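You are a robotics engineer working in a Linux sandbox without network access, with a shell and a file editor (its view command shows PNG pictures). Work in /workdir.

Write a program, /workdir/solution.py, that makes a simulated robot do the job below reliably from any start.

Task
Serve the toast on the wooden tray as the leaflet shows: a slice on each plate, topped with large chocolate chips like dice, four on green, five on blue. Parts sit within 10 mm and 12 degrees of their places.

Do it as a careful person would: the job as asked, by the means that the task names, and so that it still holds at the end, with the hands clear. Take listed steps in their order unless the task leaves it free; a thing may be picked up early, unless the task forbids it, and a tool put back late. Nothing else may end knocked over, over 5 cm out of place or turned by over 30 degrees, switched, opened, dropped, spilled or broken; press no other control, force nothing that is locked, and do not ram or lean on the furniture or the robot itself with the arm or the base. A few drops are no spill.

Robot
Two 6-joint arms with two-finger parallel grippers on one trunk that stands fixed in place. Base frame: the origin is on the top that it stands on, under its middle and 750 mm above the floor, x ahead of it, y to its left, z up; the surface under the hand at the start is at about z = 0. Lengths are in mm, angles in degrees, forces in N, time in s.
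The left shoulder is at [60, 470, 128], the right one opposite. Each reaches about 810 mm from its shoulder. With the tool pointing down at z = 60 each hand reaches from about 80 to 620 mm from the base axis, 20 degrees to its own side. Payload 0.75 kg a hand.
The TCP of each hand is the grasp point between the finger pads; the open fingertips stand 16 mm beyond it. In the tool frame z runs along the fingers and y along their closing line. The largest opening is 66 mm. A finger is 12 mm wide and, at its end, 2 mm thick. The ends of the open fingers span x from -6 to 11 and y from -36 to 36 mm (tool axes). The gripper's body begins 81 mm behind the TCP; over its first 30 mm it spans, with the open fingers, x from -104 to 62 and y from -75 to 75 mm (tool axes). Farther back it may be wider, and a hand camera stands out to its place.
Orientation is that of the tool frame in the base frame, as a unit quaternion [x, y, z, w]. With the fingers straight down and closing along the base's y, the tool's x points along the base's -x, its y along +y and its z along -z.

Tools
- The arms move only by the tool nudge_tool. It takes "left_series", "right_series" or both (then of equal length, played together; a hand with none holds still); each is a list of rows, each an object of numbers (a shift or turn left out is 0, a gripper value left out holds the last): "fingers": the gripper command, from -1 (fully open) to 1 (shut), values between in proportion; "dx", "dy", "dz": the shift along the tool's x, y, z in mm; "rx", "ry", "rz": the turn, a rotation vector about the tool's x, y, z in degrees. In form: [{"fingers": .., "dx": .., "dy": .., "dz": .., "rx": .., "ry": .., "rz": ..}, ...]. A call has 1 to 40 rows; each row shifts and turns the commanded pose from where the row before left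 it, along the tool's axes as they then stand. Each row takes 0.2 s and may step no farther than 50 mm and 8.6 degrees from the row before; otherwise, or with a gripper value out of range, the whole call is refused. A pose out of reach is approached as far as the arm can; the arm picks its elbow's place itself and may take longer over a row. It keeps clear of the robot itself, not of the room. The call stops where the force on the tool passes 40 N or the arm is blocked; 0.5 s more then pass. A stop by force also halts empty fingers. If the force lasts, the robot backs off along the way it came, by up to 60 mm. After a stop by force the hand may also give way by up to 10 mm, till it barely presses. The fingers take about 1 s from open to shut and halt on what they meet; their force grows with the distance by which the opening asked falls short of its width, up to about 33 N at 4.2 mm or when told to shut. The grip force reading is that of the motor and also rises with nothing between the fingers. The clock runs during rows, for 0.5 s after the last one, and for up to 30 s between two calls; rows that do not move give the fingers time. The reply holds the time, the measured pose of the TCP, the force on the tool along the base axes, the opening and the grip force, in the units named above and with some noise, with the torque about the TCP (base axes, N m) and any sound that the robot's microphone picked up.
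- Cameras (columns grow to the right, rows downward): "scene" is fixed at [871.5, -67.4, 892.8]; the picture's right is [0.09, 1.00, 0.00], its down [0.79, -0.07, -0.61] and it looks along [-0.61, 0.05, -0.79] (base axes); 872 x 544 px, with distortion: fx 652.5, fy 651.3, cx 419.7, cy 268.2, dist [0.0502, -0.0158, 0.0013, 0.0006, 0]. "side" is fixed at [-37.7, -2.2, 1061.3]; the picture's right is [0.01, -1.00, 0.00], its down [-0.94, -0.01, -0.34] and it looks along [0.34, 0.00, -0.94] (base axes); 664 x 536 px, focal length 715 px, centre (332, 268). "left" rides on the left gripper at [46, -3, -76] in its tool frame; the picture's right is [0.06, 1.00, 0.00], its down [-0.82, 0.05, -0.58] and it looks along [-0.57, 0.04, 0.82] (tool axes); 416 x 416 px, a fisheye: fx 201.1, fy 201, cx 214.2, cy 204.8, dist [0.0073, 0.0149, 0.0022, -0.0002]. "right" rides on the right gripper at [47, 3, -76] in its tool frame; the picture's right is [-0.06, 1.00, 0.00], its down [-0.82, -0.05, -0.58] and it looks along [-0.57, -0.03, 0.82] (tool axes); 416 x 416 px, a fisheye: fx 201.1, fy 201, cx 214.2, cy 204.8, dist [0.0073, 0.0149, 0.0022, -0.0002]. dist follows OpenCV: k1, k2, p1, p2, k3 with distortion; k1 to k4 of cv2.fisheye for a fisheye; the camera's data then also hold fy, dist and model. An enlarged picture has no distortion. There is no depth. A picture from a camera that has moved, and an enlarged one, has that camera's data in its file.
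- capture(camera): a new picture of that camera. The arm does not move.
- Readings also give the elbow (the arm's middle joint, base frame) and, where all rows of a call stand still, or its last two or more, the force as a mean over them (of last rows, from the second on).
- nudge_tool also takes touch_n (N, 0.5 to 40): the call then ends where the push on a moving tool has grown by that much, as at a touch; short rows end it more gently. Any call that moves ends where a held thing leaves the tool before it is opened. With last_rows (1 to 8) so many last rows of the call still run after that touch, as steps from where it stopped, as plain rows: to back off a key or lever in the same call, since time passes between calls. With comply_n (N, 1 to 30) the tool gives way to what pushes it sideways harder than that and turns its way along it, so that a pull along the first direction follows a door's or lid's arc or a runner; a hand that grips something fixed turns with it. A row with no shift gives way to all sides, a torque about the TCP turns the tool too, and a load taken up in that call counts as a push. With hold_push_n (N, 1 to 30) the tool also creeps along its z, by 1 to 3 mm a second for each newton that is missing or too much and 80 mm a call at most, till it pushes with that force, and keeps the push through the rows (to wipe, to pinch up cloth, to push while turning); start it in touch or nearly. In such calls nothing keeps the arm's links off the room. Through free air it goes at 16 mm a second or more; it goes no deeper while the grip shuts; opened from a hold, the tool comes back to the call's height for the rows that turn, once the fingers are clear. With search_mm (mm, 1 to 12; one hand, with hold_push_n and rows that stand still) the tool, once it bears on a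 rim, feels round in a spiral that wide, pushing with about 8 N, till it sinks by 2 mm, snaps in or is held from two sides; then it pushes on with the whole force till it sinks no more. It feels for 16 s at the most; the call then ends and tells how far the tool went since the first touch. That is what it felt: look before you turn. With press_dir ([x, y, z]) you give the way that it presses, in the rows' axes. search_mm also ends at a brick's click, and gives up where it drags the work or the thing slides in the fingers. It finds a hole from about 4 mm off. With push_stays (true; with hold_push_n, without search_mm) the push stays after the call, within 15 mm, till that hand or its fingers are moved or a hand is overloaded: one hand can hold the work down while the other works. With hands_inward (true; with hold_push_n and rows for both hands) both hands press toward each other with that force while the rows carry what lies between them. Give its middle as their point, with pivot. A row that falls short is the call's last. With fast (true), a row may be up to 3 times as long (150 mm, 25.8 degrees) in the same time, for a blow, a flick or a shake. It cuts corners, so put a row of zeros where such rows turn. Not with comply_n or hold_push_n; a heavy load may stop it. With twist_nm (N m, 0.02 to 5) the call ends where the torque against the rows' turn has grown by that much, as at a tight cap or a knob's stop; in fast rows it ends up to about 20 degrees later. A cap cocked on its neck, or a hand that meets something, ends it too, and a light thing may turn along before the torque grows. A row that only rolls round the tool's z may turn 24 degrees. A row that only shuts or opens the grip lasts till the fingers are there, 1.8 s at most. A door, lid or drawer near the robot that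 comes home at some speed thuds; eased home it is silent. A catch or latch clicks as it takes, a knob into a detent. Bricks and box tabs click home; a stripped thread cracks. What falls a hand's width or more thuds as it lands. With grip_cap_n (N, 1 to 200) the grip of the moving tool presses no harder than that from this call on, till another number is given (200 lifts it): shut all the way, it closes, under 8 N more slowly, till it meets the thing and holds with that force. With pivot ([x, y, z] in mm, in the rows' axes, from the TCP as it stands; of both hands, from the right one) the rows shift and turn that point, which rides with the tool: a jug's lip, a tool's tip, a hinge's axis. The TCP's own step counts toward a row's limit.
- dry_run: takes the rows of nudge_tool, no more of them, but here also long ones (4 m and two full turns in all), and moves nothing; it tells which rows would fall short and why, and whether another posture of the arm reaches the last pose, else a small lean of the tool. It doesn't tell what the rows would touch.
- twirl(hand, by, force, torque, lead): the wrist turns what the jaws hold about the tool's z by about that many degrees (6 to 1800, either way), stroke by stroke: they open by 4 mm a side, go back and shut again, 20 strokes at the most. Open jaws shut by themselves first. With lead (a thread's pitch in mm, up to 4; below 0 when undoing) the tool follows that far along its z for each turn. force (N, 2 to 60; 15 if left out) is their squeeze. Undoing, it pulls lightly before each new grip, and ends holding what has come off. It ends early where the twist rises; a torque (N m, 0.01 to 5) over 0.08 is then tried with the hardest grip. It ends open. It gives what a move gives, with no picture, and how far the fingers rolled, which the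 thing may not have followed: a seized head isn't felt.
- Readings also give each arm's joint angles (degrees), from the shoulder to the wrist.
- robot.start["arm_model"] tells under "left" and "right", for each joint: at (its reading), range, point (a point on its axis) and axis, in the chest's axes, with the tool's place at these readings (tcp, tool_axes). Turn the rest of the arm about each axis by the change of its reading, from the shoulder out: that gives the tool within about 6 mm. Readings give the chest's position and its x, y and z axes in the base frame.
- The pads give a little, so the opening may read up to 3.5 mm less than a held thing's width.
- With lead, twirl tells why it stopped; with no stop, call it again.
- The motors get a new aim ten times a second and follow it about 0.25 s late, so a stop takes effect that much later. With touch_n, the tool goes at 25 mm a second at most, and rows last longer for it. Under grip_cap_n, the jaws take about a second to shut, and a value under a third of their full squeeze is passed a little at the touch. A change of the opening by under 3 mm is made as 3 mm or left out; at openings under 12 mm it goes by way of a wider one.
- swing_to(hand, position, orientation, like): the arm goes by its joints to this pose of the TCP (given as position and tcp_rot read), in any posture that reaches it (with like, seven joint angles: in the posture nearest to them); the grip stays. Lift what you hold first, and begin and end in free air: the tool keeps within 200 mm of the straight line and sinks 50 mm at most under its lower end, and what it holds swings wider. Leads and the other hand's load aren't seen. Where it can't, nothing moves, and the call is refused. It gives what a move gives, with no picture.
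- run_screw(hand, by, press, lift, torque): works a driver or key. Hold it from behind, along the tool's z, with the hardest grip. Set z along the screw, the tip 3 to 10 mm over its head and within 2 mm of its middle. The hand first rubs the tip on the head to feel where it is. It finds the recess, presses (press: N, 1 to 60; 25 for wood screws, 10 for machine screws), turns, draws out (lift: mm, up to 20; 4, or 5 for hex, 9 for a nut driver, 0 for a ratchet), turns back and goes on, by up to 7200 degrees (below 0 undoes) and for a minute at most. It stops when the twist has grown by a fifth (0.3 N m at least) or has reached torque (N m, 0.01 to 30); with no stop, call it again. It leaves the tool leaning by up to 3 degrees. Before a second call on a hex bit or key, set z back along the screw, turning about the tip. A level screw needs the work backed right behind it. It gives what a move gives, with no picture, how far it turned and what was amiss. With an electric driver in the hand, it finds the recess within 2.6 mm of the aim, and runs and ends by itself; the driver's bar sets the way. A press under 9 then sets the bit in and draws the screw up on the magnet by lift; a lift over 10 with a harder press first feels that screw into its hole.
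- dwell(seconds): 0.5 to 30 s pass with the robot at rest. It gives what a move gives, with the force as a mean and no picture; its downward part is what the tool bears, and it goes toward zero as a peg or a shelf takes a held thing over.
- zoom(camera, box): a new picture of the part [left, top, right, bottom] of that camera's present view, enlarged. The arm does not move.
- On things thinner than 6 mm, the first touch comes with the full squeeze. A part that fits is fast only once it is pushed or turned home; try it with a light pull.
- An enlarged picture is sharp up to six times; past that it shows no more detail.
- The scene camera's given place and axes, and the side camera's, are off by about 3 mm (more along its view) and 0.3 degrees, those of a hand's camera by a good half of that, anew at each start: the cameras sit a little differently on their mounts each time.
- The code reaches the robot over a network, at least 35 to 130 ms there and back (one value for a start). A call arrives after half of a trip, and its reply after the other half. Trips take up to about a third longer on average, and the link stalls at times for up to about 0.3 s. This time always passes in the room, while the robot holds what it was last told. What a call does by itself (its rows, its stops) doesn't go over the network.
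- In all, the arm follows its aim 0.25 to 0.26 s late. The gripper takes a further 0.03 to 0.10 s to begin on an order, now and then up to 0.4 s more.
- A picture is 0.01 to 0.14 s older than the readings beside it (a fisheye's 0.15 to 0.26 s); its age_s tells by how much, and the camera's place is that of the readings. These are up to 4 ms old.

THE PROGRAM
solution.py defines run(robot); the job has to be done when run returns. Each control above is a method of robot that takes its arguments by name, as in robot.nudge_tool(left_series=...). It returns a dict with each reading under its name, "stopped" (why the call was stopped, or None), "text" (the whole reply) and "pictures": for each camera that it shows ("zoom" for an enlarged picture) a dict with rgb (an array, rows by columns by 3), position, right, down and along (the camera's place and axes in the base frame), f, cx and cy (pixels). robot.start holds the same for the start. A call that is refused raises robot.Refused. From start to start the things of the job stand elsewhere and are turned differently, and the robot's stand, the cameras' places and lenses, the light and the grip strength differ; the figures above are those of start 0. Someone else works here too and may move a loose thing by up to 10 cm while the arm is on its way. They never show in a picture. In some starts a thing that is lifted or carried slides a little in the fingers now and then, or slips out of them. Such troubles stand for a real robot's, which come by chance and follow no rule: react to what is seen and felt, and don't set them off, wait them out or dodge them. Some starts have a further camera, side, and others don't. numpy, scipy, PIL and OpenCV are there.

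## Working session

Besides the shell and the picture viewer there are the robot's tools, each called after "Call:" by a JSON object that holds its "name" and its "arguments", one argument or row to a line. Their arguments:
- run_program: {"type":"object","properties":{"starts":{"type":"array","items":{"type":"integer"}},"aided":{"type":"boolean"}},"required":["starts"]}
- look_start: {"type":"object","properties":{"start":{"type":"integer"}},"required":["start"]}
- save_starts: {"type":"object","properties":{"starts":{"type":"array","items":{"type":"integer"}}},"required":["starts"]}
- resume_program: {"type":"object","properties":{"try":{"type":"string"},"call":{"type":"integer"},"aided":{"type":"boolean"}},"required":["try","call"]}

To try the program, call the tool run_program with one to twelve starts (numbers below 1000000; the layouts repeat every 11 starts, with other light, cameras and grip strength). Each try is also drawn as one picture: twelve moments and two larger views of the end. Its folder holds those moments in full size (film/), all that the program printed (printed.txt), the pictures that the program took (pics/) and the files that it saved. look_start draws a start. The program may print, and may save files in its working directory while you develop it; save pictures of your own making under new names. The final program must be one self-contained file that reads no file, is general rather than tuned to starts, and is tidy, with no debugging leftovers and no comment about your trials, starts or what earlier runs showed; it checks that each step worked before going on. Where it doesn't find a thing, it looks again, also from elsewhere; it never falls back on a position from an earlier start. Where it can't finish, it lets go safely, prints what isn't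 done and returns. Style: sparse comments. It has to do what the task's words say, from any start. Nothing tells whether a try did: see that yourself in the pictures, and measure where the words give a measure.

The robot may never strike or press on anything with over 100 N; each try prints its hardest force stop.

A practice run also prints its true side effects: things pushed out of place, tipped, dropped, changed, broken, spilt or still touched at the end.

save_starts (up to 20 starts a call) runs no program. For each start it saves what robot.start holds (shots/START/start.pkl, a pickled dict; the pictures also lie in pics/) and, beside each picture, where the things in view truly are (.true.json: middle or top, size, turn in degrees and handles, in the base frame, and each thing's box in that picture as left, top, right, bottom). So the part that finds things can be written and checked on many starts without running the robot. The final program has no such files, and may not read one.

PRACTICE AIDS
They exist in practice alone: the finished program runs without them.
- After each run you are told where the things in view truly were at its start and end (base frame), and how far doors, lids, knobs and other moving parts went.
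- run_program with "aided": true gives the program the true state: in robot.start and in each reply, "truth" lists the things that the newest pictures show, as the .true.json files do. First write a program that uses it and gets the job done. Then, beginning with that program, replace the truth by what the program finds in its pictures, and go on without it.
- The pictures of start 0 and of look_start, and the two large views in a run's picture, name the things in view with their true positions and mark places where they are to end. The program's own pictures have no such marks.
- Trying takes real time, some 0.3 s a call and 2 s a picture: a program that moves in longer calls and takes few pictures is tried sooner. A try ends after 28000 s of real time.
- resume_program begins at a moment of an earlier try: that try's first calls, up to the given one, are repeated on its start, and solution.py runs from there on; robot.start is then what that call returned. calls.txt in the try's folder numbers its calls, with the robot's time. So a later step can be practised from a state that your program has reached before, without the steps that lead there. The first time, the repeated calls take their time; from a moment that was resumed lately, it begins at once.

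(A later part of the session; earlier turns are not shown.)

```bash
cd /workdir && cat src/50_scene.py src/60_room.py src/65_grips.py
```

```text
# What is where

class Scene:
    def __init__(self, robot):
        self.robot = robot
        self.belief = belief = Belief()
        self.left, self.right = self.arms = [Arm(robot, belief, s) for s in ('left', 'right')]
        self.fixed = [Camera(belief, name, camera_pose(picture), [2, 2, 4, .25, .25, .25])
                      for name, picture in robot.start['pictures'].items()
                      if name in ('scene', 'side')]
        self.tray = Tray(belief, 'tray')
        self.plates = {name: Plate(belief, name + ' plate') for name in PLATE_PLACES}
        self.dish = Dish(belief, 'dish')
        self.leaflet = Leaflet(belief, 'leaflet')
        self.rack = Rack(belief, 'rack')
        self.rack.slices = [Slice(belief, 'slice') for _ in SLICE_IN_RACK]
        for toast, pose in zip(self.rack.slices, SLICE_IN_RACK):
            toast.put(pose, np.zeros(6), self.rack)
        self.things = [self.tray, self.dish, *self.plates.values(), self.leaflet, self.rack,
                       *self.rack.slices]
        self.table = Table(belief, 'table')
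        self.chip = Chip(belief, 'chip')

    def other(self, arm):
        return self.left if arm is self.right else self.right

    def present(self):
        return [t for t in self.things if t.known or t.parent is self.rack and self.rack.known]

    def view(self, camera):
        time.sleep(0.25)
        picture = self.robot.capture(camera=camera.name)['pictures'][camera.name]
        if camera.parent:
            camera.parent.adopt(camera_pose(picture) @ inv(camera.parent.mount))
        view = View(camera, picture)
        if self.tray.known:
            plates = [plate for plate in self.plates.values() if plate.known]
            view.on_tray = np.float32(view.cover(self.bodies(view, [self.tray]), 0))
            view.bare_tray = view.on_tray > view.cover(self.bodies(view, plates), 0)
        return view

    def bodies(self, view, things):
        return [apply(inv(view.camera.at()) @ t.at(), hull) for t in things for hull in t.shapes()]

    def robot_mask(self, view, margin=3):
        into = inv(view.camera.at())
        bodies = [apply(into, stand) for stand in STANDS]
        for arm in self.arms:
            if arm is view.camera.parent:
                fingers = finger_pair(arm.opening, (0, 88)) + [grid((-30, 30), (-75, 75), (-81, -70))]
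                bodies += [apply(into @ arm.at(), body) for body in fingers]
            else:
                bodies += [apply(into @ T, grid(*zip(*box))) for T, box in arm.boxes()]
        return view.cover(bodies, margin)

    def unhidden(self, view, hidden_by):
        return view.inside > (view.cover(self.bodies(view, hidden_by), 4) | self.robot_mask(view))

    def usable(self, view, hidden_by):
        return np.float32(self.unhidden(view, hidden_by) & (view.bright > 35))

    def over(self, thing):
        return [t for t in self.things if t.known and t is not thing
                and (t.held(), t.rank) >= (thing.held(), thing.rank)]

    def beside(self, thing):
        return [t for t in self.things
                if t.known and t is not thing and not isinstance(t, thing.lies_on)]

    def sight_fingers(self, view):
        """The fingertips tell how the camera sits on its mount."""
        arm = view.camera.parent
        tips = Thing(self.belief, 'fingertips')
        tips.hulls, tips.colour = finger_pair(arm.opening, (0, 60)), 'dark'
        tips.put(arm.at(), np.zeros(6), arm)
        into = inv(view.camera.at()) @ arm.at()
        roots = view.cover([apply(into, f) for f in finger_pair(arm.opening, (50, 88))], 10)
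        self.measure(view, tips, np.float32(view.inside > roots))

    def measure(self, view, thing, usable=None):
        """Fit a thing's outline: True if it is borne out, False if not, None if out of sight."""
        belief, camera = self.belief, view.camera
        states = camera.states() | thing.states()

        def miss(x):
            return untwist(inv(pose) @ inv(camera.at(x)) @ thing.at(x))

        pose = inv(camera.at()) @ thing.at()
        spread = belief.spread(miss, states)[1] + np.diag(np.square([2, 2, 2, .7, .7, .7]))
        if usable is None:
            usable = self.usable(view, self.over(thing))
        fit = fit_outline(view, thing, pose, spread, usable)
        if fit.count < 25:
            return None
        if fit.support < 0.85 and not thing.held():
            fit = self.refit(view, thing, fit, spread, usable)
        if fit.support < 0.55:
            return False if fit.support < 0.35 else None
        pose = fit.pose
        if belief.surprise(miss, states, fit.information) > 30:
            belief.loosen(thing.index, np.full(6, 10) if thing.held() else thing.play)
            if camera.parent:
                belief.loosen(camera.parent.drift, 2 * DRIFT)
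            if belief.surprise(miss, states, fit.information) > 40:
                if not thing.handled:
                    return None
                belief.loosen(thing.index, 2 * (thing.play + ASKEW))
        belief.fuse(miss, states, fit.information)
        if isinstance(thing, Plate):
            pixels = view.pixels(apply(pose, thing.marks[::10]))[None]
            hues = sample(view.green + view.warm, pixels)[sample(usable, pixels) > 0.99]
            thing.hues += hues.tolist()
        return True

    def refit(self, view, thing, fit, spread, usable):
        """Try again with more leeway, and then wherever nearby the thing may have been moved to."""
        free = self.usable(view, self.beside(thing))
        moved, score = search(thing, [view], [free], thing.at(), 50 if thing.parent else 130)
        for pose in [thing.at()] * int(fit.support < 0.55) + [moved] * int(score > 0.3):
            other = fit_outline(view, thing, inv(view.camera.at()) @ pose,
                                spread + np.diag(np.square(thing.play / 2 + ASKEW / 4)), usable)
            better = other.support * other.count > max(40, 1.1 * fit.support * fit.count)
            if better and other.support > max(0.75, fit.support + 0.12):
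                thing.put(pose, thing.play, thing.parent)
                return other
        return fit

    def likeliest(self, thing, guesses, sigma, views):
        """Of guesses at a thing's pose, the fit that the views bear out best, and how well."""
        usable = [self.usable(view, self.over(thing)) for view in views]
        results = []
        for pose in guesses:
            fits = [fit_outline(view, thing, inv(view.camera.at()) @ pose, np.diag(np.square(sigma)), mask)
                    for view, mask in zip(views, usable)]
            credit = [(fit.support - 0.7) * fit.count for fit in fits]
            i = np.argmax(credit)
            results.append((views[i].camera.at() @ fits[i].pose, sum(credit)))
        return max(results, key=lambda result: result[1])

    def back_in_rack(self, toast, views):
        """A slice that slips out as it is lifted stands in its slot again, or rolls along it."""
        slot = self.rack.at() @ SLICE_IN_RACK[self.rack.slices.index(toast)]
        usable = [self.usable(view, self.over(toast)) for view in views]
        rolled = search(toast, views, usable, move(y=-10), (150, 25), slot)[0]
        guesses = [slot] + [rolled @ Rz(roll) for roll in range(0, 360, 90)]
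        pose, credit = self.likeliest(toast, guesses, [8, 4, 2, 1, 1, 6], views)
        if credit > 8:
            toast.put(pose, np.zeros(6), self.rack)
        return toast.parent is self.rack

    def find(self, thing, views):
        """Search the views for a thing, anywhere on the table or, once handled, on others."""
        if thing in self.rack.slices and self.back_in_rack(thing, views):
            return True
        if thing is self.leaflet:
            views = [v for v in views if v.camera.at()[0, 3] < self.tray.at()[0, 3] + 100]
        usable = [self.usable(view, self.beside(thing)) for view in views]
        pose, score = max((search(thing, views, usable, move(290, 0, height), (390, 560))
                           for height in ((6, 16, 26) if thing.handled else (0,))),
                          key=lambda result: result[1])
        if score > 0.45:
            play = thing.play + ASKEW * thing.handled
            if thing in self.rack.slices:
                turned = [pose @ Rz(yaw) for yaw in range(0, 360, 30)]
                pose = self.likeliest(thing, turned, play, views)[0]
            thing.put(pose, play)
            verdicts = [thing is self.leaflet or self.measure(view, thing) for view in views]
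            thing.known = verdicts.count(True) > verdicts.count(False)
        return thing.known

    def chips_in(self, view, surface):
        """The chips that a view shows on a surface, and a test of what it shows at all."""
        outline, into = surface.hulls[0], inv(view.camera.at()) @ surface.at()
        low, high = outline.min(0)[:2] - 12, outline.max(0)[:2] + 12
        axes = *map(np.arange, low, high), [surface.floor + 4]
        pixels = view.pixels(apply(into, grid(*axes))).reshape(len(axes[0]), -1, 2)
        clear = self.unhidden(view, [t for t in self.over(surface) if t.rank >= Rack.rank])
        shown = cv2.erode(sample(np.float32(clear), pixels), round_kernel(15)) > 0.99
        shown &= sample(view.cover(self.bodies(view, self.over(surface)), 0), pixels) == 0

        def in_sight(chip):
            steep = unit(inv(into)[:3, 3] - chip)[2] > 0.55
            return steep and within(outline, chip) and shown[tuple(np.int32(chip[:2] - low))]

        # Unlike a shadow, chocolate lacks green.
        green = sample(np.minimum(view.green, 0.25), pixels)
        spots = dark_spots(np.log(sample(view.bright, pixels) + 8) + 2.5 * green, surface.contrast)
        if surface in (self.tray, self.table):
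            green = cv2.blur(green, (7, 7))
            spots = [spot for spot in spots if green[tuple(np.int32(spot))] < -0.012]
        return list(filter(in_sight, (surface.ground(low + spot) for spot in spots))), in_sight

    def sight_chips(self, view, surface):
        found, in_sight = self.chips_in(view, surface)
        surface.chips = found + [chip for chip in surface.chips if not in_sight(chip)
                                 and all(norm(chip - other) > 15 for other in found)]

    def sight_strays(self, views, surface):
        """From afar, a chip counts only if most of the views that show its place agree."""
        sightings = [self.chips_in(view, surface) for view in views]
        spots = [chip for found, _ in sightings for chip in found]
        surface.chips = []
        for spot in spots:
            same = [other for other in spots if norm(other - spot) < 12]
            chances = sum(bool(in_sight(spot)) for _, in_sight in sightings)
            if len(same) > max(1, chances / 2) and all(norm(spot - c) > 15 for c in surface.chips):
                surface.chips.append(np.mean(same, 0))

    def look(self, camera):
        view = self.view(camera)
        seen = {t: self.measure(view, t) for t in self.things if t.known and t is not self.leaflet}
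        return view, seen


# Ways through the room

GROUND, KEEP_OUT = 'ground', 'keep out'
FIXTURES = [(GROUND, solid(move(z=-500), (2000, 2000, 500))),
            ('stand', solid(move(z=50), (50, 50, 50), 50)),
            ('stand', solid(move(-20, 0, 500), (50, 32, 500), 30))]
FIXTURES += [(kind, solid(move(60, y, z), (r, r, z), r)) for y in (-470, 470) for kind, r, z in
             (('shoulder', 100, 10), ('shoulder', 75, 85), (KEEP_OUT, 130, 12), (KEEP_OUT, 100, 90))]
FIXTURES += [('wall', solid(move(y=y), (2000, 100, 2000))) for y in (-705, 780)]
SAFE_GAP = 8.0


class Room:
    """The room as an arm meets it. Its fingers and its load may touch what is named."""

    def __init__(self, scene, arm, opening, touching=(), without=(), load=None):
        self.arm = arm
        items = list(FIXTURES)
        for thing in scene.present():
            if thing.parent is not arm and thing not in without:
                items += [(thing, (thing.at() @ T, half, r)) for T, half, r in thing.solids]
        if scene.tray.known:
            items.append((GROUND, solid(scene.tray.at(), (170, 90, TRAY_FLOOR))))
        for T, (low, high) in scene.other(arm).boxes():
            items.append(('arm', solid(T @ move(*np.add(low, high) / 2),
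                                       np.subtract(high, low) / 2 + 20)))
        self.into = np.array([inv(s[0]) for _, s in items])
        self.radius = np.array([[s[2]] for _, s in items])
        self.core = np.array([s[1] for _, s in items]) - self.radius * [1, 1, 0]
        load = np.zeros((0, 3)) if load is None else load
        fingers = np.vstack(finger_pair(opening, (0, 7, 14, 21, 28, 36, 45, 60, 75)))
        self.points = np.vstack([load, fingers, HAND_POINTS])
        self.allowance = np.zeros((len(items), len(self.points) + sum(map(len, LINK_POINTS))))
        self.allowance[:, len(load):len(load) + len(fingers)] = SAFE_GAP - 1
        self.allowance[[owner in touching for owner, _ in items], :len(load) + len(fingers)] = 1e3
        self.allowance[[owner == KEEP_OUT for owner, _ in items], :len(load)] = 1e3

    def distances(self, points):
        local = points @ self.into[:, :3, :3].transpose(0, 2, 1) + self.into[:, None, :3, 3]
        x, y, z = (abs(local) - self.core[:, None]).transpose(2, 0, 1)

        def corner(a, b):
            return np.hypot(np.maximum(a, 0), np.maximum(b, 0)) + np.minimum(np.maximum(a, b), 0)

        return corner(corner(x, y) - self.radius, z)

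    def clearance(self, q):
        upper, fore, tool = self.arm.links(q)
        points = np.vstack([apply(tool, self.points), apply(upper, LINK_POINTS[0]),
                            apply(fore, LINK_POINTS[1])])
        return (self.distances(points) + self.allowance).min()

    def ease(self, *poses):
        """From 0 where a pose cannot be taken to 1 where hand and joints have room to spare."""
        angles = [self.arm.joints(pose) for pose in poses]
        bend = min(80 - np.ptp(angles, axis=0).max(), *map(joint_room, angles))
        if bend <= 0:
            return 0.0
        gap = max(0, min(map(self.clearance, angles)) - SAFE_GAP)
        return (1 - math.exp(-bend / 10)) * (1 - math.exp(-gap / 8))

    def sweep(self, start, end, step):
        """About the shoulder, changing height, reach and lean evenly."""
        arm = self.arm
        a, b = (bearing((pose - arm.base)[:3, 3]) for pose in (start, end))
        first, last = (Rz(-c) @ inv(arm.base) @ pose for c, pose in ((a, start), (b, end)))
        shift, spin = last[:3, 3] - first[:3, 3], untwist(inv(first) @ last)[3:]
        arc = np.radians(b - a) * norm(first[:2, 3] + last[:2, 3]) / 2
        count = 1 + int(max(np.hypot(arc, norm(shift)), 5 * (norm(spin) + abs(b - a))) / step)
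        return [arm.joints(arm.base @ Rz(a + t * (b - a)) @ move(*t * shift) @ first
                           @ twist(np.r_[0, 0, 0, t * spin])) for t in eased(count)]

    def unwind(self, start, end, step):
        a, b = self.arm.joints(start), self.arm.joints(end)
        count = 1 + int(norm((b - a) * [9, 7, 7, 5, 5, 5]) / step)
        return [a + t * (b - a) for t in eased(count)]

    def detour(self, via, start, end, step):
        return self.unwind(start, via, step) + self.unwind(via, end, step)

    def route(self, start, end, step):
        """The lowest clear way: up, across and down."""
        arm = self.arm
        ends = [arm.joints(start), arm.joints(end)]
        gaps = [min(SAFE_GAP, self.clearance(q) - 1) for q in ends]
        bend = min(0, *map(joint_room, ends)) - 3
        ways = list(itertools.product((0, 70, 110, 160, 220, 280, 340), (self.sweep, self.unwind)))
        for height, q, roll, fold in itertools.product((0, 140), ends, ends, (-20, 10, -50)):
            via = arm.links(np.r_[q[0], fold, 70 - fold, roll[3:]])[2]
            ways.append((height, functools.partial(self.detour, via)))
        best, most = None, -12
        for height, across in ways:
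            a, b = (move(z=max(0, height - pose[2, 3])) @ pose for pose in (start, end))
            legs = [arm.line(start, a, step), across(a, b, step), arm.line(b, end, step)]
            path = sum(legs, [])
            jump = abs(np.diff(ends[:1] + path, axis=0)).max()
            if min(map(joint_room, path)) < bend or jump > 25:
                continue
            spare = min(gain * (self.clearance(q) - gap) for leg, gap, gain in
                        zip(legs, (gaps[0], 20, gaps[1]), (3, 1, 3)) for q in leg)
            if spare >= 0:
                return path
            if spare > most:
                best, most = path, spare
        return best


def joint_room(q):
    return min((q - JOINT_LOW).min(), (JOINT_HIGH - q).min())


# Grips: tool poses in the frame of what is gripped

RIM_OPENING = 18.0
PUSH_OPENING = 34.0
CHIP_OPENING = 25.0
SLICE_OPENING = 30.0
FACE_OVERLAP = 22.0
SOFT_OPENINGS = [SLICE_THICKNESS - squeeze for squeeze in (0.7, 1.1, 1.7, 2.7, 3.7)]


def aimed(position, heading, lean=0.0, roll=0.0):
    """A tool pose that points down, leaning toward a heading."""
    return move(*position) @ Rz(heading) @ Ry(180 - lean) @ Rz(roll)


def up(pose, height):
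    return move(z=height) @ pose


def back(pose, distance):
    return pose @ move(z=-distance)


def about(point, spin):
    return move(*point) @ twist(np.r_[0, 0, 0, spin]) @ move(*-point)


def rim_grip(roll):
    """One finger under a plate's rim and one on it."""
    return aimed((-PLATE_RADIUS, 0, PLATE_RIM), 0, 45) @ move(-4.5, 0, 14) @ Rz(roll) @ move(*-TIP)


def chip_grip(lean):
    return aimed((0, 0, 0.5 + lean / 24), 0, lean) @ move(-lean / 8) @ move(*-TIP)


def waist_grip(lean, roll):
    """Across the foot of a chip that lies on its side, pointing along x."""
    return aimed((0, 0, 7.5), 0, lean, roll) @ move(z=5.5) @ move(*-TIP)


def to_edge(way):
    """A pose in a slice's frame, moved along its y to the slice's edge."""
    steps = [way @ move(y=r) for r in np.arange(70, 0, -0.5)]
    return next((pose for pose in steps if within(SLICE_OUTLINE, pose[:, 3])), way)


def face_grip(side, roll):
    """A finger on each face of a slice, coming from its round end (side 0) or from beside it."""
    edge = to_edge(move(y=15) @ Rz(-side))
    return edge @ move(y=-FACE_OVERLAP) @ Rx(90) @ Rz(roll) @ move(*-TIP)


def scooping(grip, angle):
    """Where the open fingers meet a slice, and where they hold it, tipped up by that angle."""
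    along, under = grip[:3, 2], [0, 0, -SLICE_THICKNESS / 2]
    spin = angle * np.cross([0, 0, 1], along)
    foot = along * (SLICE_OUTLINE @ along[:2]).max() + under
    edge = apply(grip, TIP) - FACE_OVERLAP * along + under
    entry = back(up(grip, 5), 9) if angle else grip
    return about(edge, spin) @ entry, about(foot, spin) @ grip


def edge_touch(side, lean, roll):
    """Both fingertips, set PUSH_OPENING apart, against one edge of a slice."""
    way = move(y=-6) @ Rz(side)
    a, b = (to_edge(way @ move(x=s * PUSH_OPENING / 2))[:3, 3] for s in (-1, 1))
    outward = unit(np.cross([0, 0, 1], b - a))
    middle = (a + b) / 2 + 8 * outward + [0, 0, 1]
    return aimed(middle, bearing(-outward), lean, roll) @ move(*-TIP), outward


def laying(grip, slope):
    """Tool poses that lay a slice down at the origin.

    It is stood on its far edge. The open lower finger then lets the near edge down, turned so
    steep that it does not drag the slice as it leaves. A slice comes to rest a little toward the
    hand and toward its round end.
    """
    edges = np.array([(1.0, 0, 0), (-1, 0, 0), (0, 1, 0), (0, -1, 0)])
    near = edges[np.argmin(edges @ grip[:3, 2])]
    axis, under = np.cross(near, [0, 0, 1]), [0, 0, -SLICE_THICKNESS / 2]
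    tip = apply(grip, TIP) * [1, 1, 0]
    foot = near * (SLICE_OUTLINE @ near[:2]).min() + under
    edge = to_edge(move(*tip) @ Rz(bearing(near) - 90))[:3, 3]
    opened = up(grip, (FULLY_OPEN - SLICE_THICKNESS) / 2)

    def propping(angle, steepness, overlap):
        return (about(foot, angle * axis) @ about(edge + under, (steepness - angle) * axis)
                @ move(*edge - tip - overlap * near) @ opened)

    steep = propping(17, 77, 13)
    poses = [about(foot, slope * axis) @ grip, propping(slope - 17, 62, 16), steep,
             move(*22 * near) @ steep]
    return [move(*-2 * near - [0, 4.5, 0]) @ pose for pose in poses]
```

```bash
cd /workdir && sed -n 1,400p src/70_job.py
```

```text
# The job

# For the left hand; the right one mirrors them.
REST = ((300, 440, 300), 0, 0)
LOOKOUTS = [((240, 250, 330), -70, 0), ((200, 200, 330), -25, 32), ((330, 360, 330), -20, 0),
            ((90, 230, 330), -85, 0), ((350, 200, 300), -45, 15)]
# Where the hand stands to look at a thing, in its own axes.
OVERHEAD, SIDELONG = (-25, 0, -100), [(-36, -90, -70), (45, 0, -80), (-36, 90, -70)]
TOLERANCE, TURN_TOLERANCE = 10.0, 12.0
ATTEMPTS = 10

# A way to pick or place: how easy it is, tool poses in free air before and after, and its terms.
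Option = collections.namedtuple('Option', 'ease before after terms angle', defaults=[0])
Goal = collections.namedtuple('Goal', 'text miss limit step')
Plan = collections.namedtuple('Plan', 'merit arm pick place', defaults=(0.0, None, None, None))


def best(plans):
    return max(plans, key=lambda plan: plan.merit, default=Plan())


class Hands(Scene):
    """Moving, looking and holding, whatever the thing."""

    def go(self, arm, pose, opening=None):
        arm.sync()
        load = arm.load.corners(inv(arm.at()) @ arm.load.at()) if arm.load else None
        room = Room(self, arm, max(arm.opening, opening or 0), load=load)
        path = room.route(arm.at(), pose, 16 if arm.load else 26)
        if path is None:
            raise Trouble(f'the {arm.side} arm has no clear way')
        arm.follow(path, opening)

    def station(self, spot, arms=None):
        (x, y, z), heading, lean = spot
        for arm in sorted(arms or self.arms, key=lambda arm: arm.sign * arm.at()[1, 3]):
            pose = aimed((x, y * arm.sign, z), heading * arm.sign, lean)
            if not arm.load and norm(untwist(inv(pose) @ arm.at())) > 25:
                self.go(arm, pose, FULLY_OPEN)

    def tour(self):
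        """What all cameras show from one lookout after another."""
        for spot in LOOKOUTS:
            with contextlib.suppress(Trouble):
                self.station(spot)
            yield zip(*map(self.look, self.fixed + [arm.camera for arm in self.arms]))

    def survey(self):
        """Look till every thing has been seen."""
        unseen = [t for t in self.things if t.parent is not self.rack and not t.held()]
        needless = [self.leaflet] + [self.rack] * (not self.rack.filled())
        unseen = [t for t in unseen if not (t.known and t in needless)]
        for count, (views, verdicts) in enumerate(self.tour()):
            for thing in list(unseen):
                verdict = [seen.get(thing) for seen in verdicts]
                if not any(verdict) and False in verdict:
                    thing.known = False
                ready = not thing.known and (count or thing.rank < Rack.rank)
                if any(verdict) or ready and self.find(thing, views):
                    unseen.remove(thing)
            if not unseen:
                return
        missing = [thing.name for thing in unseen if not thing.known and thing not in needless]
        if missing:
            raise Trouble('not found: ' + ', '.join(missing))

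    def confirm(self, camera, *needed):
        """Look for the needed things; where this camera cannot tell, the fixed ones decide."""
        view, seen = self.look(camera)
        for thing in needed:
            sights = itertools.chain([seen], (self.look(other)[1] for other in self.fixed))
            if not next((s[thing] for s in sights if s.get(thing) is not None), thing.sure()):
                raise Trouble(f'the {thing.name} is not where it should be')
        return view

    def see(self, camera, *needed):
        """Look, and make sure that nothing has been moved."""
        before = {t: t.at() for t in self.things if t.known and not t.held()}
        view = self.confirm(camera, *needed)
        for thing, pose in before.items():
            if norm((thing.at() - pose)[:3, 3]) > 15:
                raise Trouble(f'the {thing.name} has moved')
        return view

    def inspect(self, arm, surface, offset=OVERHEAD):
        """Look at a thing and the chips on it from above."""
        arm.slide(up(arm.at(), max(0, 80 - arm.at()[2, 3])))
        room, middle = Room(self, arm, FULLY_OPEN), surface.at()[:3, 3]
        heading = bearing(middle - arm.base[:3, 3])
        poses = [(back(aimed(middle, heading + aside, lean) @ move(*offset), more),
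                  0.98 ** (lean + more + abs(aside))) for aside, lean, more in
                 itertools.product((0, -35, 35), (0, 10, 20, 30), (0, 35, 70))]
        self.go(arm, max(poses, key=lambda pair: room.ease(pair[0]) * pair[1])[0], FULLY_OPEN)
        view = self.confirm(arm.camera, surface)
        self.sight_chips(view, surface)
        return view

    def examine(self, arm, surface):
        """Tell from several views which chips lie on their sides, and which way they point."""
        sights = []
        for offset in (*SIDELONG, OVERHEAD):
            view = self.inspect(arm, surface, offset)
            into = inv(arm.camera.at()) @ surface.at()
            sights += [(chip, chip_misfits(view, into @ move(*chip)))
                       for chip in self.chips_in(view, surface)[0]]
        surface.toppled = []
        for chip in surface.chips:
            misfits = [misfit for other, misfit in sights if norm(other - chip) < 8]
            if len(misfits) > 1:
                misfit = np.sqrt(np.mean(misfits, 0))
                if misfit[0] - misfit.min() > 0.055:
                    surface.toppled.append((chip, bearing(surface.at() @ Chip.lies[misfit.argmin()][:, 2])))

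    def transfer(self, arm, thing, picks, places):
        """The best pair of a pick and a place that clear ways lead to."""
        def merit(pair):
            way = arm.joints(pair[0].after) - arm.joints(pair[1].before)
            return pair[0].ease * pair[1].ease * math.exp(-norm(way) / 600)

        pairs = [(a, b) for a in picks if a.ease for b in places if b.ease]
        pairs.sort(key=merit)
        for _ in range(10):
            if not pairs:
                break
            pick, place = pairs.pop()
            loaded = Room(self, arm, 15, without=[thing], load=thing.corners(inv(pick.terms)))
            if not arm.load and not Room(self, arm, FULLY_OPEN).route(arm.at(), pick.before, 40):
                pairs = [pair for pair in pairs if pair[0] is not pick]
            elif loaded.route(pick.after, place.before, 40):
                return Plan(merit((pick, place)), arm, pick, place)
        return Plan()

    def approach(self, thing, planner, opening):
        self.station(REST)
        plan = planner()
        if not plan.merit:
            raise Trouble(f'the {thing.name} cannot be reached')
        self.go(plan.arm, plan.pick.before, opening)
        return plan.arm, plan.pick.terms

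    def pinch(self, arm, thing, widths, openings=(0,), force=200):
        """Shut to one opening after another till the thing is held."""
        wide = arm.opening
        for opening in openings:
            arm.fingers(opening, force)
            if arm.hold() > 0.7 and widths[0] < arm.opening < widths[1]:
                arm.load, thing.handled = thing, True
                return
            arm.fingers(wide)
        raise Trouble(f'the fingers missed the {thing.name}')

    def lift(self, arm, height):
        arm.slide(up(arm.at(), height), 8)
        if not arm.holding():
            raise Trouble(f'the {arm.load.name} has not come along')

    def carry(self, arm, places):
        """Take the load to the best of the places."""
        held = Option(1.0, arm.at(), arm.at(), inv(arm.load.at()) @ arm.at())
        plan = self.transfer(arm, arm.load, [held], places)
        if not plan.merit:
            raise Trouble(f'the {arm.load.name} cannot be brought to its place')
        self.go(arm, plan.place.before)
        if not arm.holding():
            raise Trouble(f'the {arm.load.name} has slipped out')
        return plan.place.terms

    def release(self, arm):
        """Open the fingers where they are; what they held has to be found anew."""
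        arm.fingers(min(FULLY_OPEN, arm.opening + 14))
        if arm.load:
            arm.load.put(arm.load.at(), np.zeros(6))
            arm.load.known, arm.load = False, None

    def withdraw(self, arm):
        """Get a hand away from the things after a step was broken off."""
        if (arm.hold() < 0.5 or not arm.load) and arm.opening < 17:
            self.release(arm)
        room = Room(self, arm, arm.opening)
        for distance, height in ((0 if arm.load else 30, 0), (0, 40), (0, 40)):
            pose = up(back(arm.at(), distance), height)
            if room.clearance(arm.angles()) > 60:
                break
            if joint_room(arm.joints(pose)) > -5:
                arm.slide(pose, 8)
            else:
                arm.follow([arm.angles() - [0, rise, 0, 0, 0, 0] for rise in range(1, 6)])

    def let_go(self, arm):
        """Set a load down on whatever is below it."""
        if arm.load:
            room = Room(self, arm, arm.opening, load=arm.load.corners(inv(arm.at()) @ arm.load.at()))
            poses = [up(arm.at(), -depth) for depth in range(0, 600, 3)]
            arm.slide(next(pose for pose in poses if room.clearance(arm.joints(pose)) < 3), 6)
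            self.release(arm)
        self.withdraw(arm)


class Job(Hands):
    def __init__(self, robot):
        super().__init__(robot)
        self.end = 0
        self.served = {}
        self.attempts = collections.Counter()
        self.accepted = set()

    # Plates

    def plate_place(self, name):
        return self.tray.at() @ Rz(self.end) @ move(PLATE_PLACES[name], 0, TRAY_FLOOR)

    def plate_miss(self, name):
        plate = self.plates[name]
        if not plate.known or plate.held():
            return math.inf
        off = inv(self.plate_place(name)) @ plate.at()
        return max(norm(off[:3, 3]) / TOLERANCE, tilt(off) / TURN_TOLERANCE)

    def plate_offset(self, name):
        return (self.plate_place(name) - self.plates[name].at())[:2, 3]

    def rim_options(self, arm, plate, pose, grip, shift=(0, 0)):
        room = Room(self, arm, RIM_OPENING, touching=(GROUND, plate), without=[plate])
        options = []
        for heading in range(0, 360, 10):
            tool = pose @ Rz(heading) @ grip
            outside = up(back(tool, 45), 70)
            ease = room.ease(tool, move(*shift) @ tool, back(tool, 15), up(tool, 55), outside)
            options.append(Option(ease, outside, up(tool, 55), Rz(heading) @ grip))
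        return options

    def plate_places(self, arm, name, grip):
        options = self.rim_options(arm, self.plates[name], self.plate_place(name), grip)
        return [option._replace(before=option.after) for option in options]

    def plan_plate(self, name, shift=(0, 0)):
        plate = self.plates[name]
        return best(self.transfer(arm, plate, self.rim_options(arm, plate, plate.at(), grip, shift),
                                  self.plate_places(arm, name, grip))
                    for arm in self.arms for grip in map(rim_grip, (90, -90)))

    def grip_plate(self, name, shift):
        plate = self.plates[name]
        arm, grip = self.approach(plate, lambda: self.plan_plate(name, shift), RIM_OPENING)
        self.see(arm.camera, plate)
        arm.slide(back(plate.at() @ grip, 40))
        arm.arrive(back(plate.at() @ grip, 24), 1.5)
        self.see(arm.camera, plate)
        arm.slide(back(plate.at() @ grip, 17))
        arm.arrive(plate.at() @ grip, 3)
        self.pinch(arm, plate, (1, 8))
        arm.grip = grip
        return arm

    def lift_plate(self, arm, plate):
        droop = about(apply(arm.at(), PINCH), 17 * unit(np.cross([0, 0, 1], arm.at()[:3, 2])))
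        plate.put(droop @ plate.at(), [3, 3, 6, 4, 4, 0], arm)
        self.lift(arm, 55)
        self.see(arm.camera, plate)

    def bring_plate(self, arm, name):
        plate = self.plates[name]
        grip = self.carry(arm, self.plate_places(arm, name, arm.grip))
        for camera in self.fixed:
            self.see(camera)
        self.belief.loosen(plate.index, [3, 3, 3, 3, 3, 0])
        self.see(arm.camera, plate)
        droop = tilt(plate.at()) * unit(np.cross(plate.at()[:3, 2], [0, 0, 1]))
        level = about(apply(arm.at(), PINCH), droop) @ plate.at()
        slip = (level - arm.at() @ inv(grip))[:2, 3]
        tool = move(*at_most(4, slip) - slip) @ self.plate_place(name) @ grip
        arm.settle(up(tool, 45), 1.5)
        arm.arrive(up(tool, 2), 2)
        plate.put(self.plate_place(name), [5, 5, 1, 1, 1, 0], self.tray)

    def seat_plate(self, arm, name):
        """Slide a plate that is gripped and stands on the tray to its place, and let go."""
        plate, arm.load = self.plates[name], None
        for left in (2, 1, 0):
            arm.settle(move(*self.plate_offset(name)) @ arm.at(), 1.2)
            arm.relax()
            arm.fingers(16)
            plate.put(self.plate_place(name), [5, 5, 0.5, 0.3, 0.3, 0], self.tray)
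            self.see(arm.camera)
            if not left or norm(self.plate_offset(name)) < 3:
                break
            arm.fingers(0, 200)
            arm.hold()
        arm.slide(up(back(arm.at(), 2), 4), opening=28)
        arm.slide(back(arm.at(), 40), 8)
        arm.slide(up(arm.at(), 60))
        self.see(arm.camera, plate)

    def set_plate(self, name):
        plate = self.plates[name]
        nearby = self.plate_miss(name) < (6 if name in self.served else 2)
        arm = plate.parent
        if not plate.held():
            arm = self.grip_plate(name, self.plate_offset(name) * nearby)
            if not nearby:
                self.lift_plate(arm, plate)
        if not nearby:
            self.bring_plate(arm, name)
        self.seat_plate(arm, name)

    # Slices

    def slice_place(self, name):
        """The middle of the plate as it stands, a little toward its place on the tray."""
        off = -self.plate_offset(name)
        return move(*off - at_most(3, 0.4 * off), SLICE_ON_PLATE) @ self.plate_place(name)

    def slice_turn(self, name):
        return bearing(inv(self.plate_place(name)) @ self.served[name].at()[:, 0])

    def slice_miss(self, name):
        toast = self.served.get(name)
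        if not toast or not toast.known or toast.held():
            return math.inf
        off = untwist(inv(up(self.plate_place(name), SLICE_ON_PLATE)) @ toast.at())
        on_plate = norm((toast.at() - self.plates[name].at())[:2, 3])
        return max(norm(off[:3]) / TOLERANCE, on_plate / TOLERANCE, norm(off[3:]) / TURN_TOLERANCE)

    def slice_places(self, arm, name, toast, grip):
        narrow, wide = (Room(self, arm, opening, (GROUND, self.plates[name]), [toast])
                        for opening in (15, FULLY_OPEN))
        options = []
        for face, slope in itertools.product((0, 180), (37, 45, 53)):
            stood, *open_poses = [self.slice_place(name) @ pose
                                  for pose in laying(Ry(face) @ grip, slope)]
            ease = min(narrow.ease(stood, up(stood, 40)), wide.ease(stood, *open_poses))
            options.append(Option(ease * (1.3 - slope / 100), up(stood, 40), None, (face, slope)))
        return options

    def plan_slice(self, name, toast):
        """A slice that has fallen may lie with an edge raised, and is then scooped up there."""
        angles = (25, 32, 39) * (tilt(toast.at()) < 40)
        plans = []
        for arm in self.arms:
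            room = Room(self, arm, SLICE_OPENING, without=[toast])
            for side, roll, angle in itertools.product(range(-180, 180, 15), (0, 180), (0, *angles)):
                grip = face_grip(side, roll)
                entry, tool = (toast.at() @ pose for pose in scooping(grip, angle))
                ease = room.ease(entry, tool, back(entry, 70), up(tool, 60))
                ease *= math.cos(math.radians(wrap(4 * side) / 4)) ** 3
                if ease:
                    pick = Option(ease, back(entry, 70), up(tool, 60), grip, angle)
                    places = self.slice_places(arm, name, toast, grip)
                    plans.append(self.transfer(arm, toast, [pick], places))
        return best(plans)

    def pick_slice(self, name, slices):
        self.station(REST)
        plans = {toast: self.plan_slice(name, toast) for toast in slices}
        toast = max(plans, key=lambda t: plans[t].merit)
        arm, grip = self.approach(toast, lambda: plans[toast], SLICE_OPENING)
        entry, hold = scooping(grip, plans[toast].pick.angle)
        # The fingers go in whole millimetres from where they stand, so they start from shut.
        arm.fingers(0, 200)
        arm.fingers(SLICE_OPENING)
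        landmark = toast if toast.known else self.rack
        self.see(arm.camera, landmark)
        arm.arrive(back(toast.at() @ entry, 32), 2)
        self.see(arm.camera, landmark)
        arm.arrive(toast.at() @ entry, 1)
        arm.settle(toast.at() @ hold, 3)
        self.pinch(arm, toast, (8, 12.4), SOFT_OPENINGS, force=1)
        toast.put(toast.at() @ hold @ inv(grip), [2, 2, 1, 2, 2, 2], arm)
        toast.known, self.served[name] = True, toast
        self.lift(arm, 60)

    def lay_slice(self, name):
        toast = self.served[name]
        arm = toast.parent
        face, slope = self.carry(arm, self.slice_places(arm, name, toast, inv(toast.at()) @ arm.at()))
        toast.put(toast.at() @ Ry(face), [4, 4, 1, 1.5, 1.5, 4], arm)
        for camera in [arm.camera] + self.fixed:
            self.see(camera)
        stood, *open_poses = [self.slice_place(name) @ pose
                              for pose in laying(inv(toast.at()) @ arm.at(), slope)]
        arm.arrive(up(stood, 3), 2)
        arm.fingers(22)
        arm.load = None
        toast.put(self.slice_place(name), toast.play, self.tray)
        arm.fingers(FULLY_OPEN)
        for pose in open_poses:
            arm.slide(pose, 6)
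        self.inspect(arm, toast)

    def push_slice(self, name):
        """Push a slice to its place on the plate, from the side where that gains most."""
        toast = self.served[name]
        tips = TIP + np.outer([-1, 1], [0, PUSH_OPENING / 2, 0])
        later = Rz(self.slice_turn(name) - np.clip(self.slice_turn(name), -35, 35))

        def stroke(touch, outward):
            return toast.at() @ move(*5 * outward) @ touch, self.slice_place(name) @ later @ touch
```

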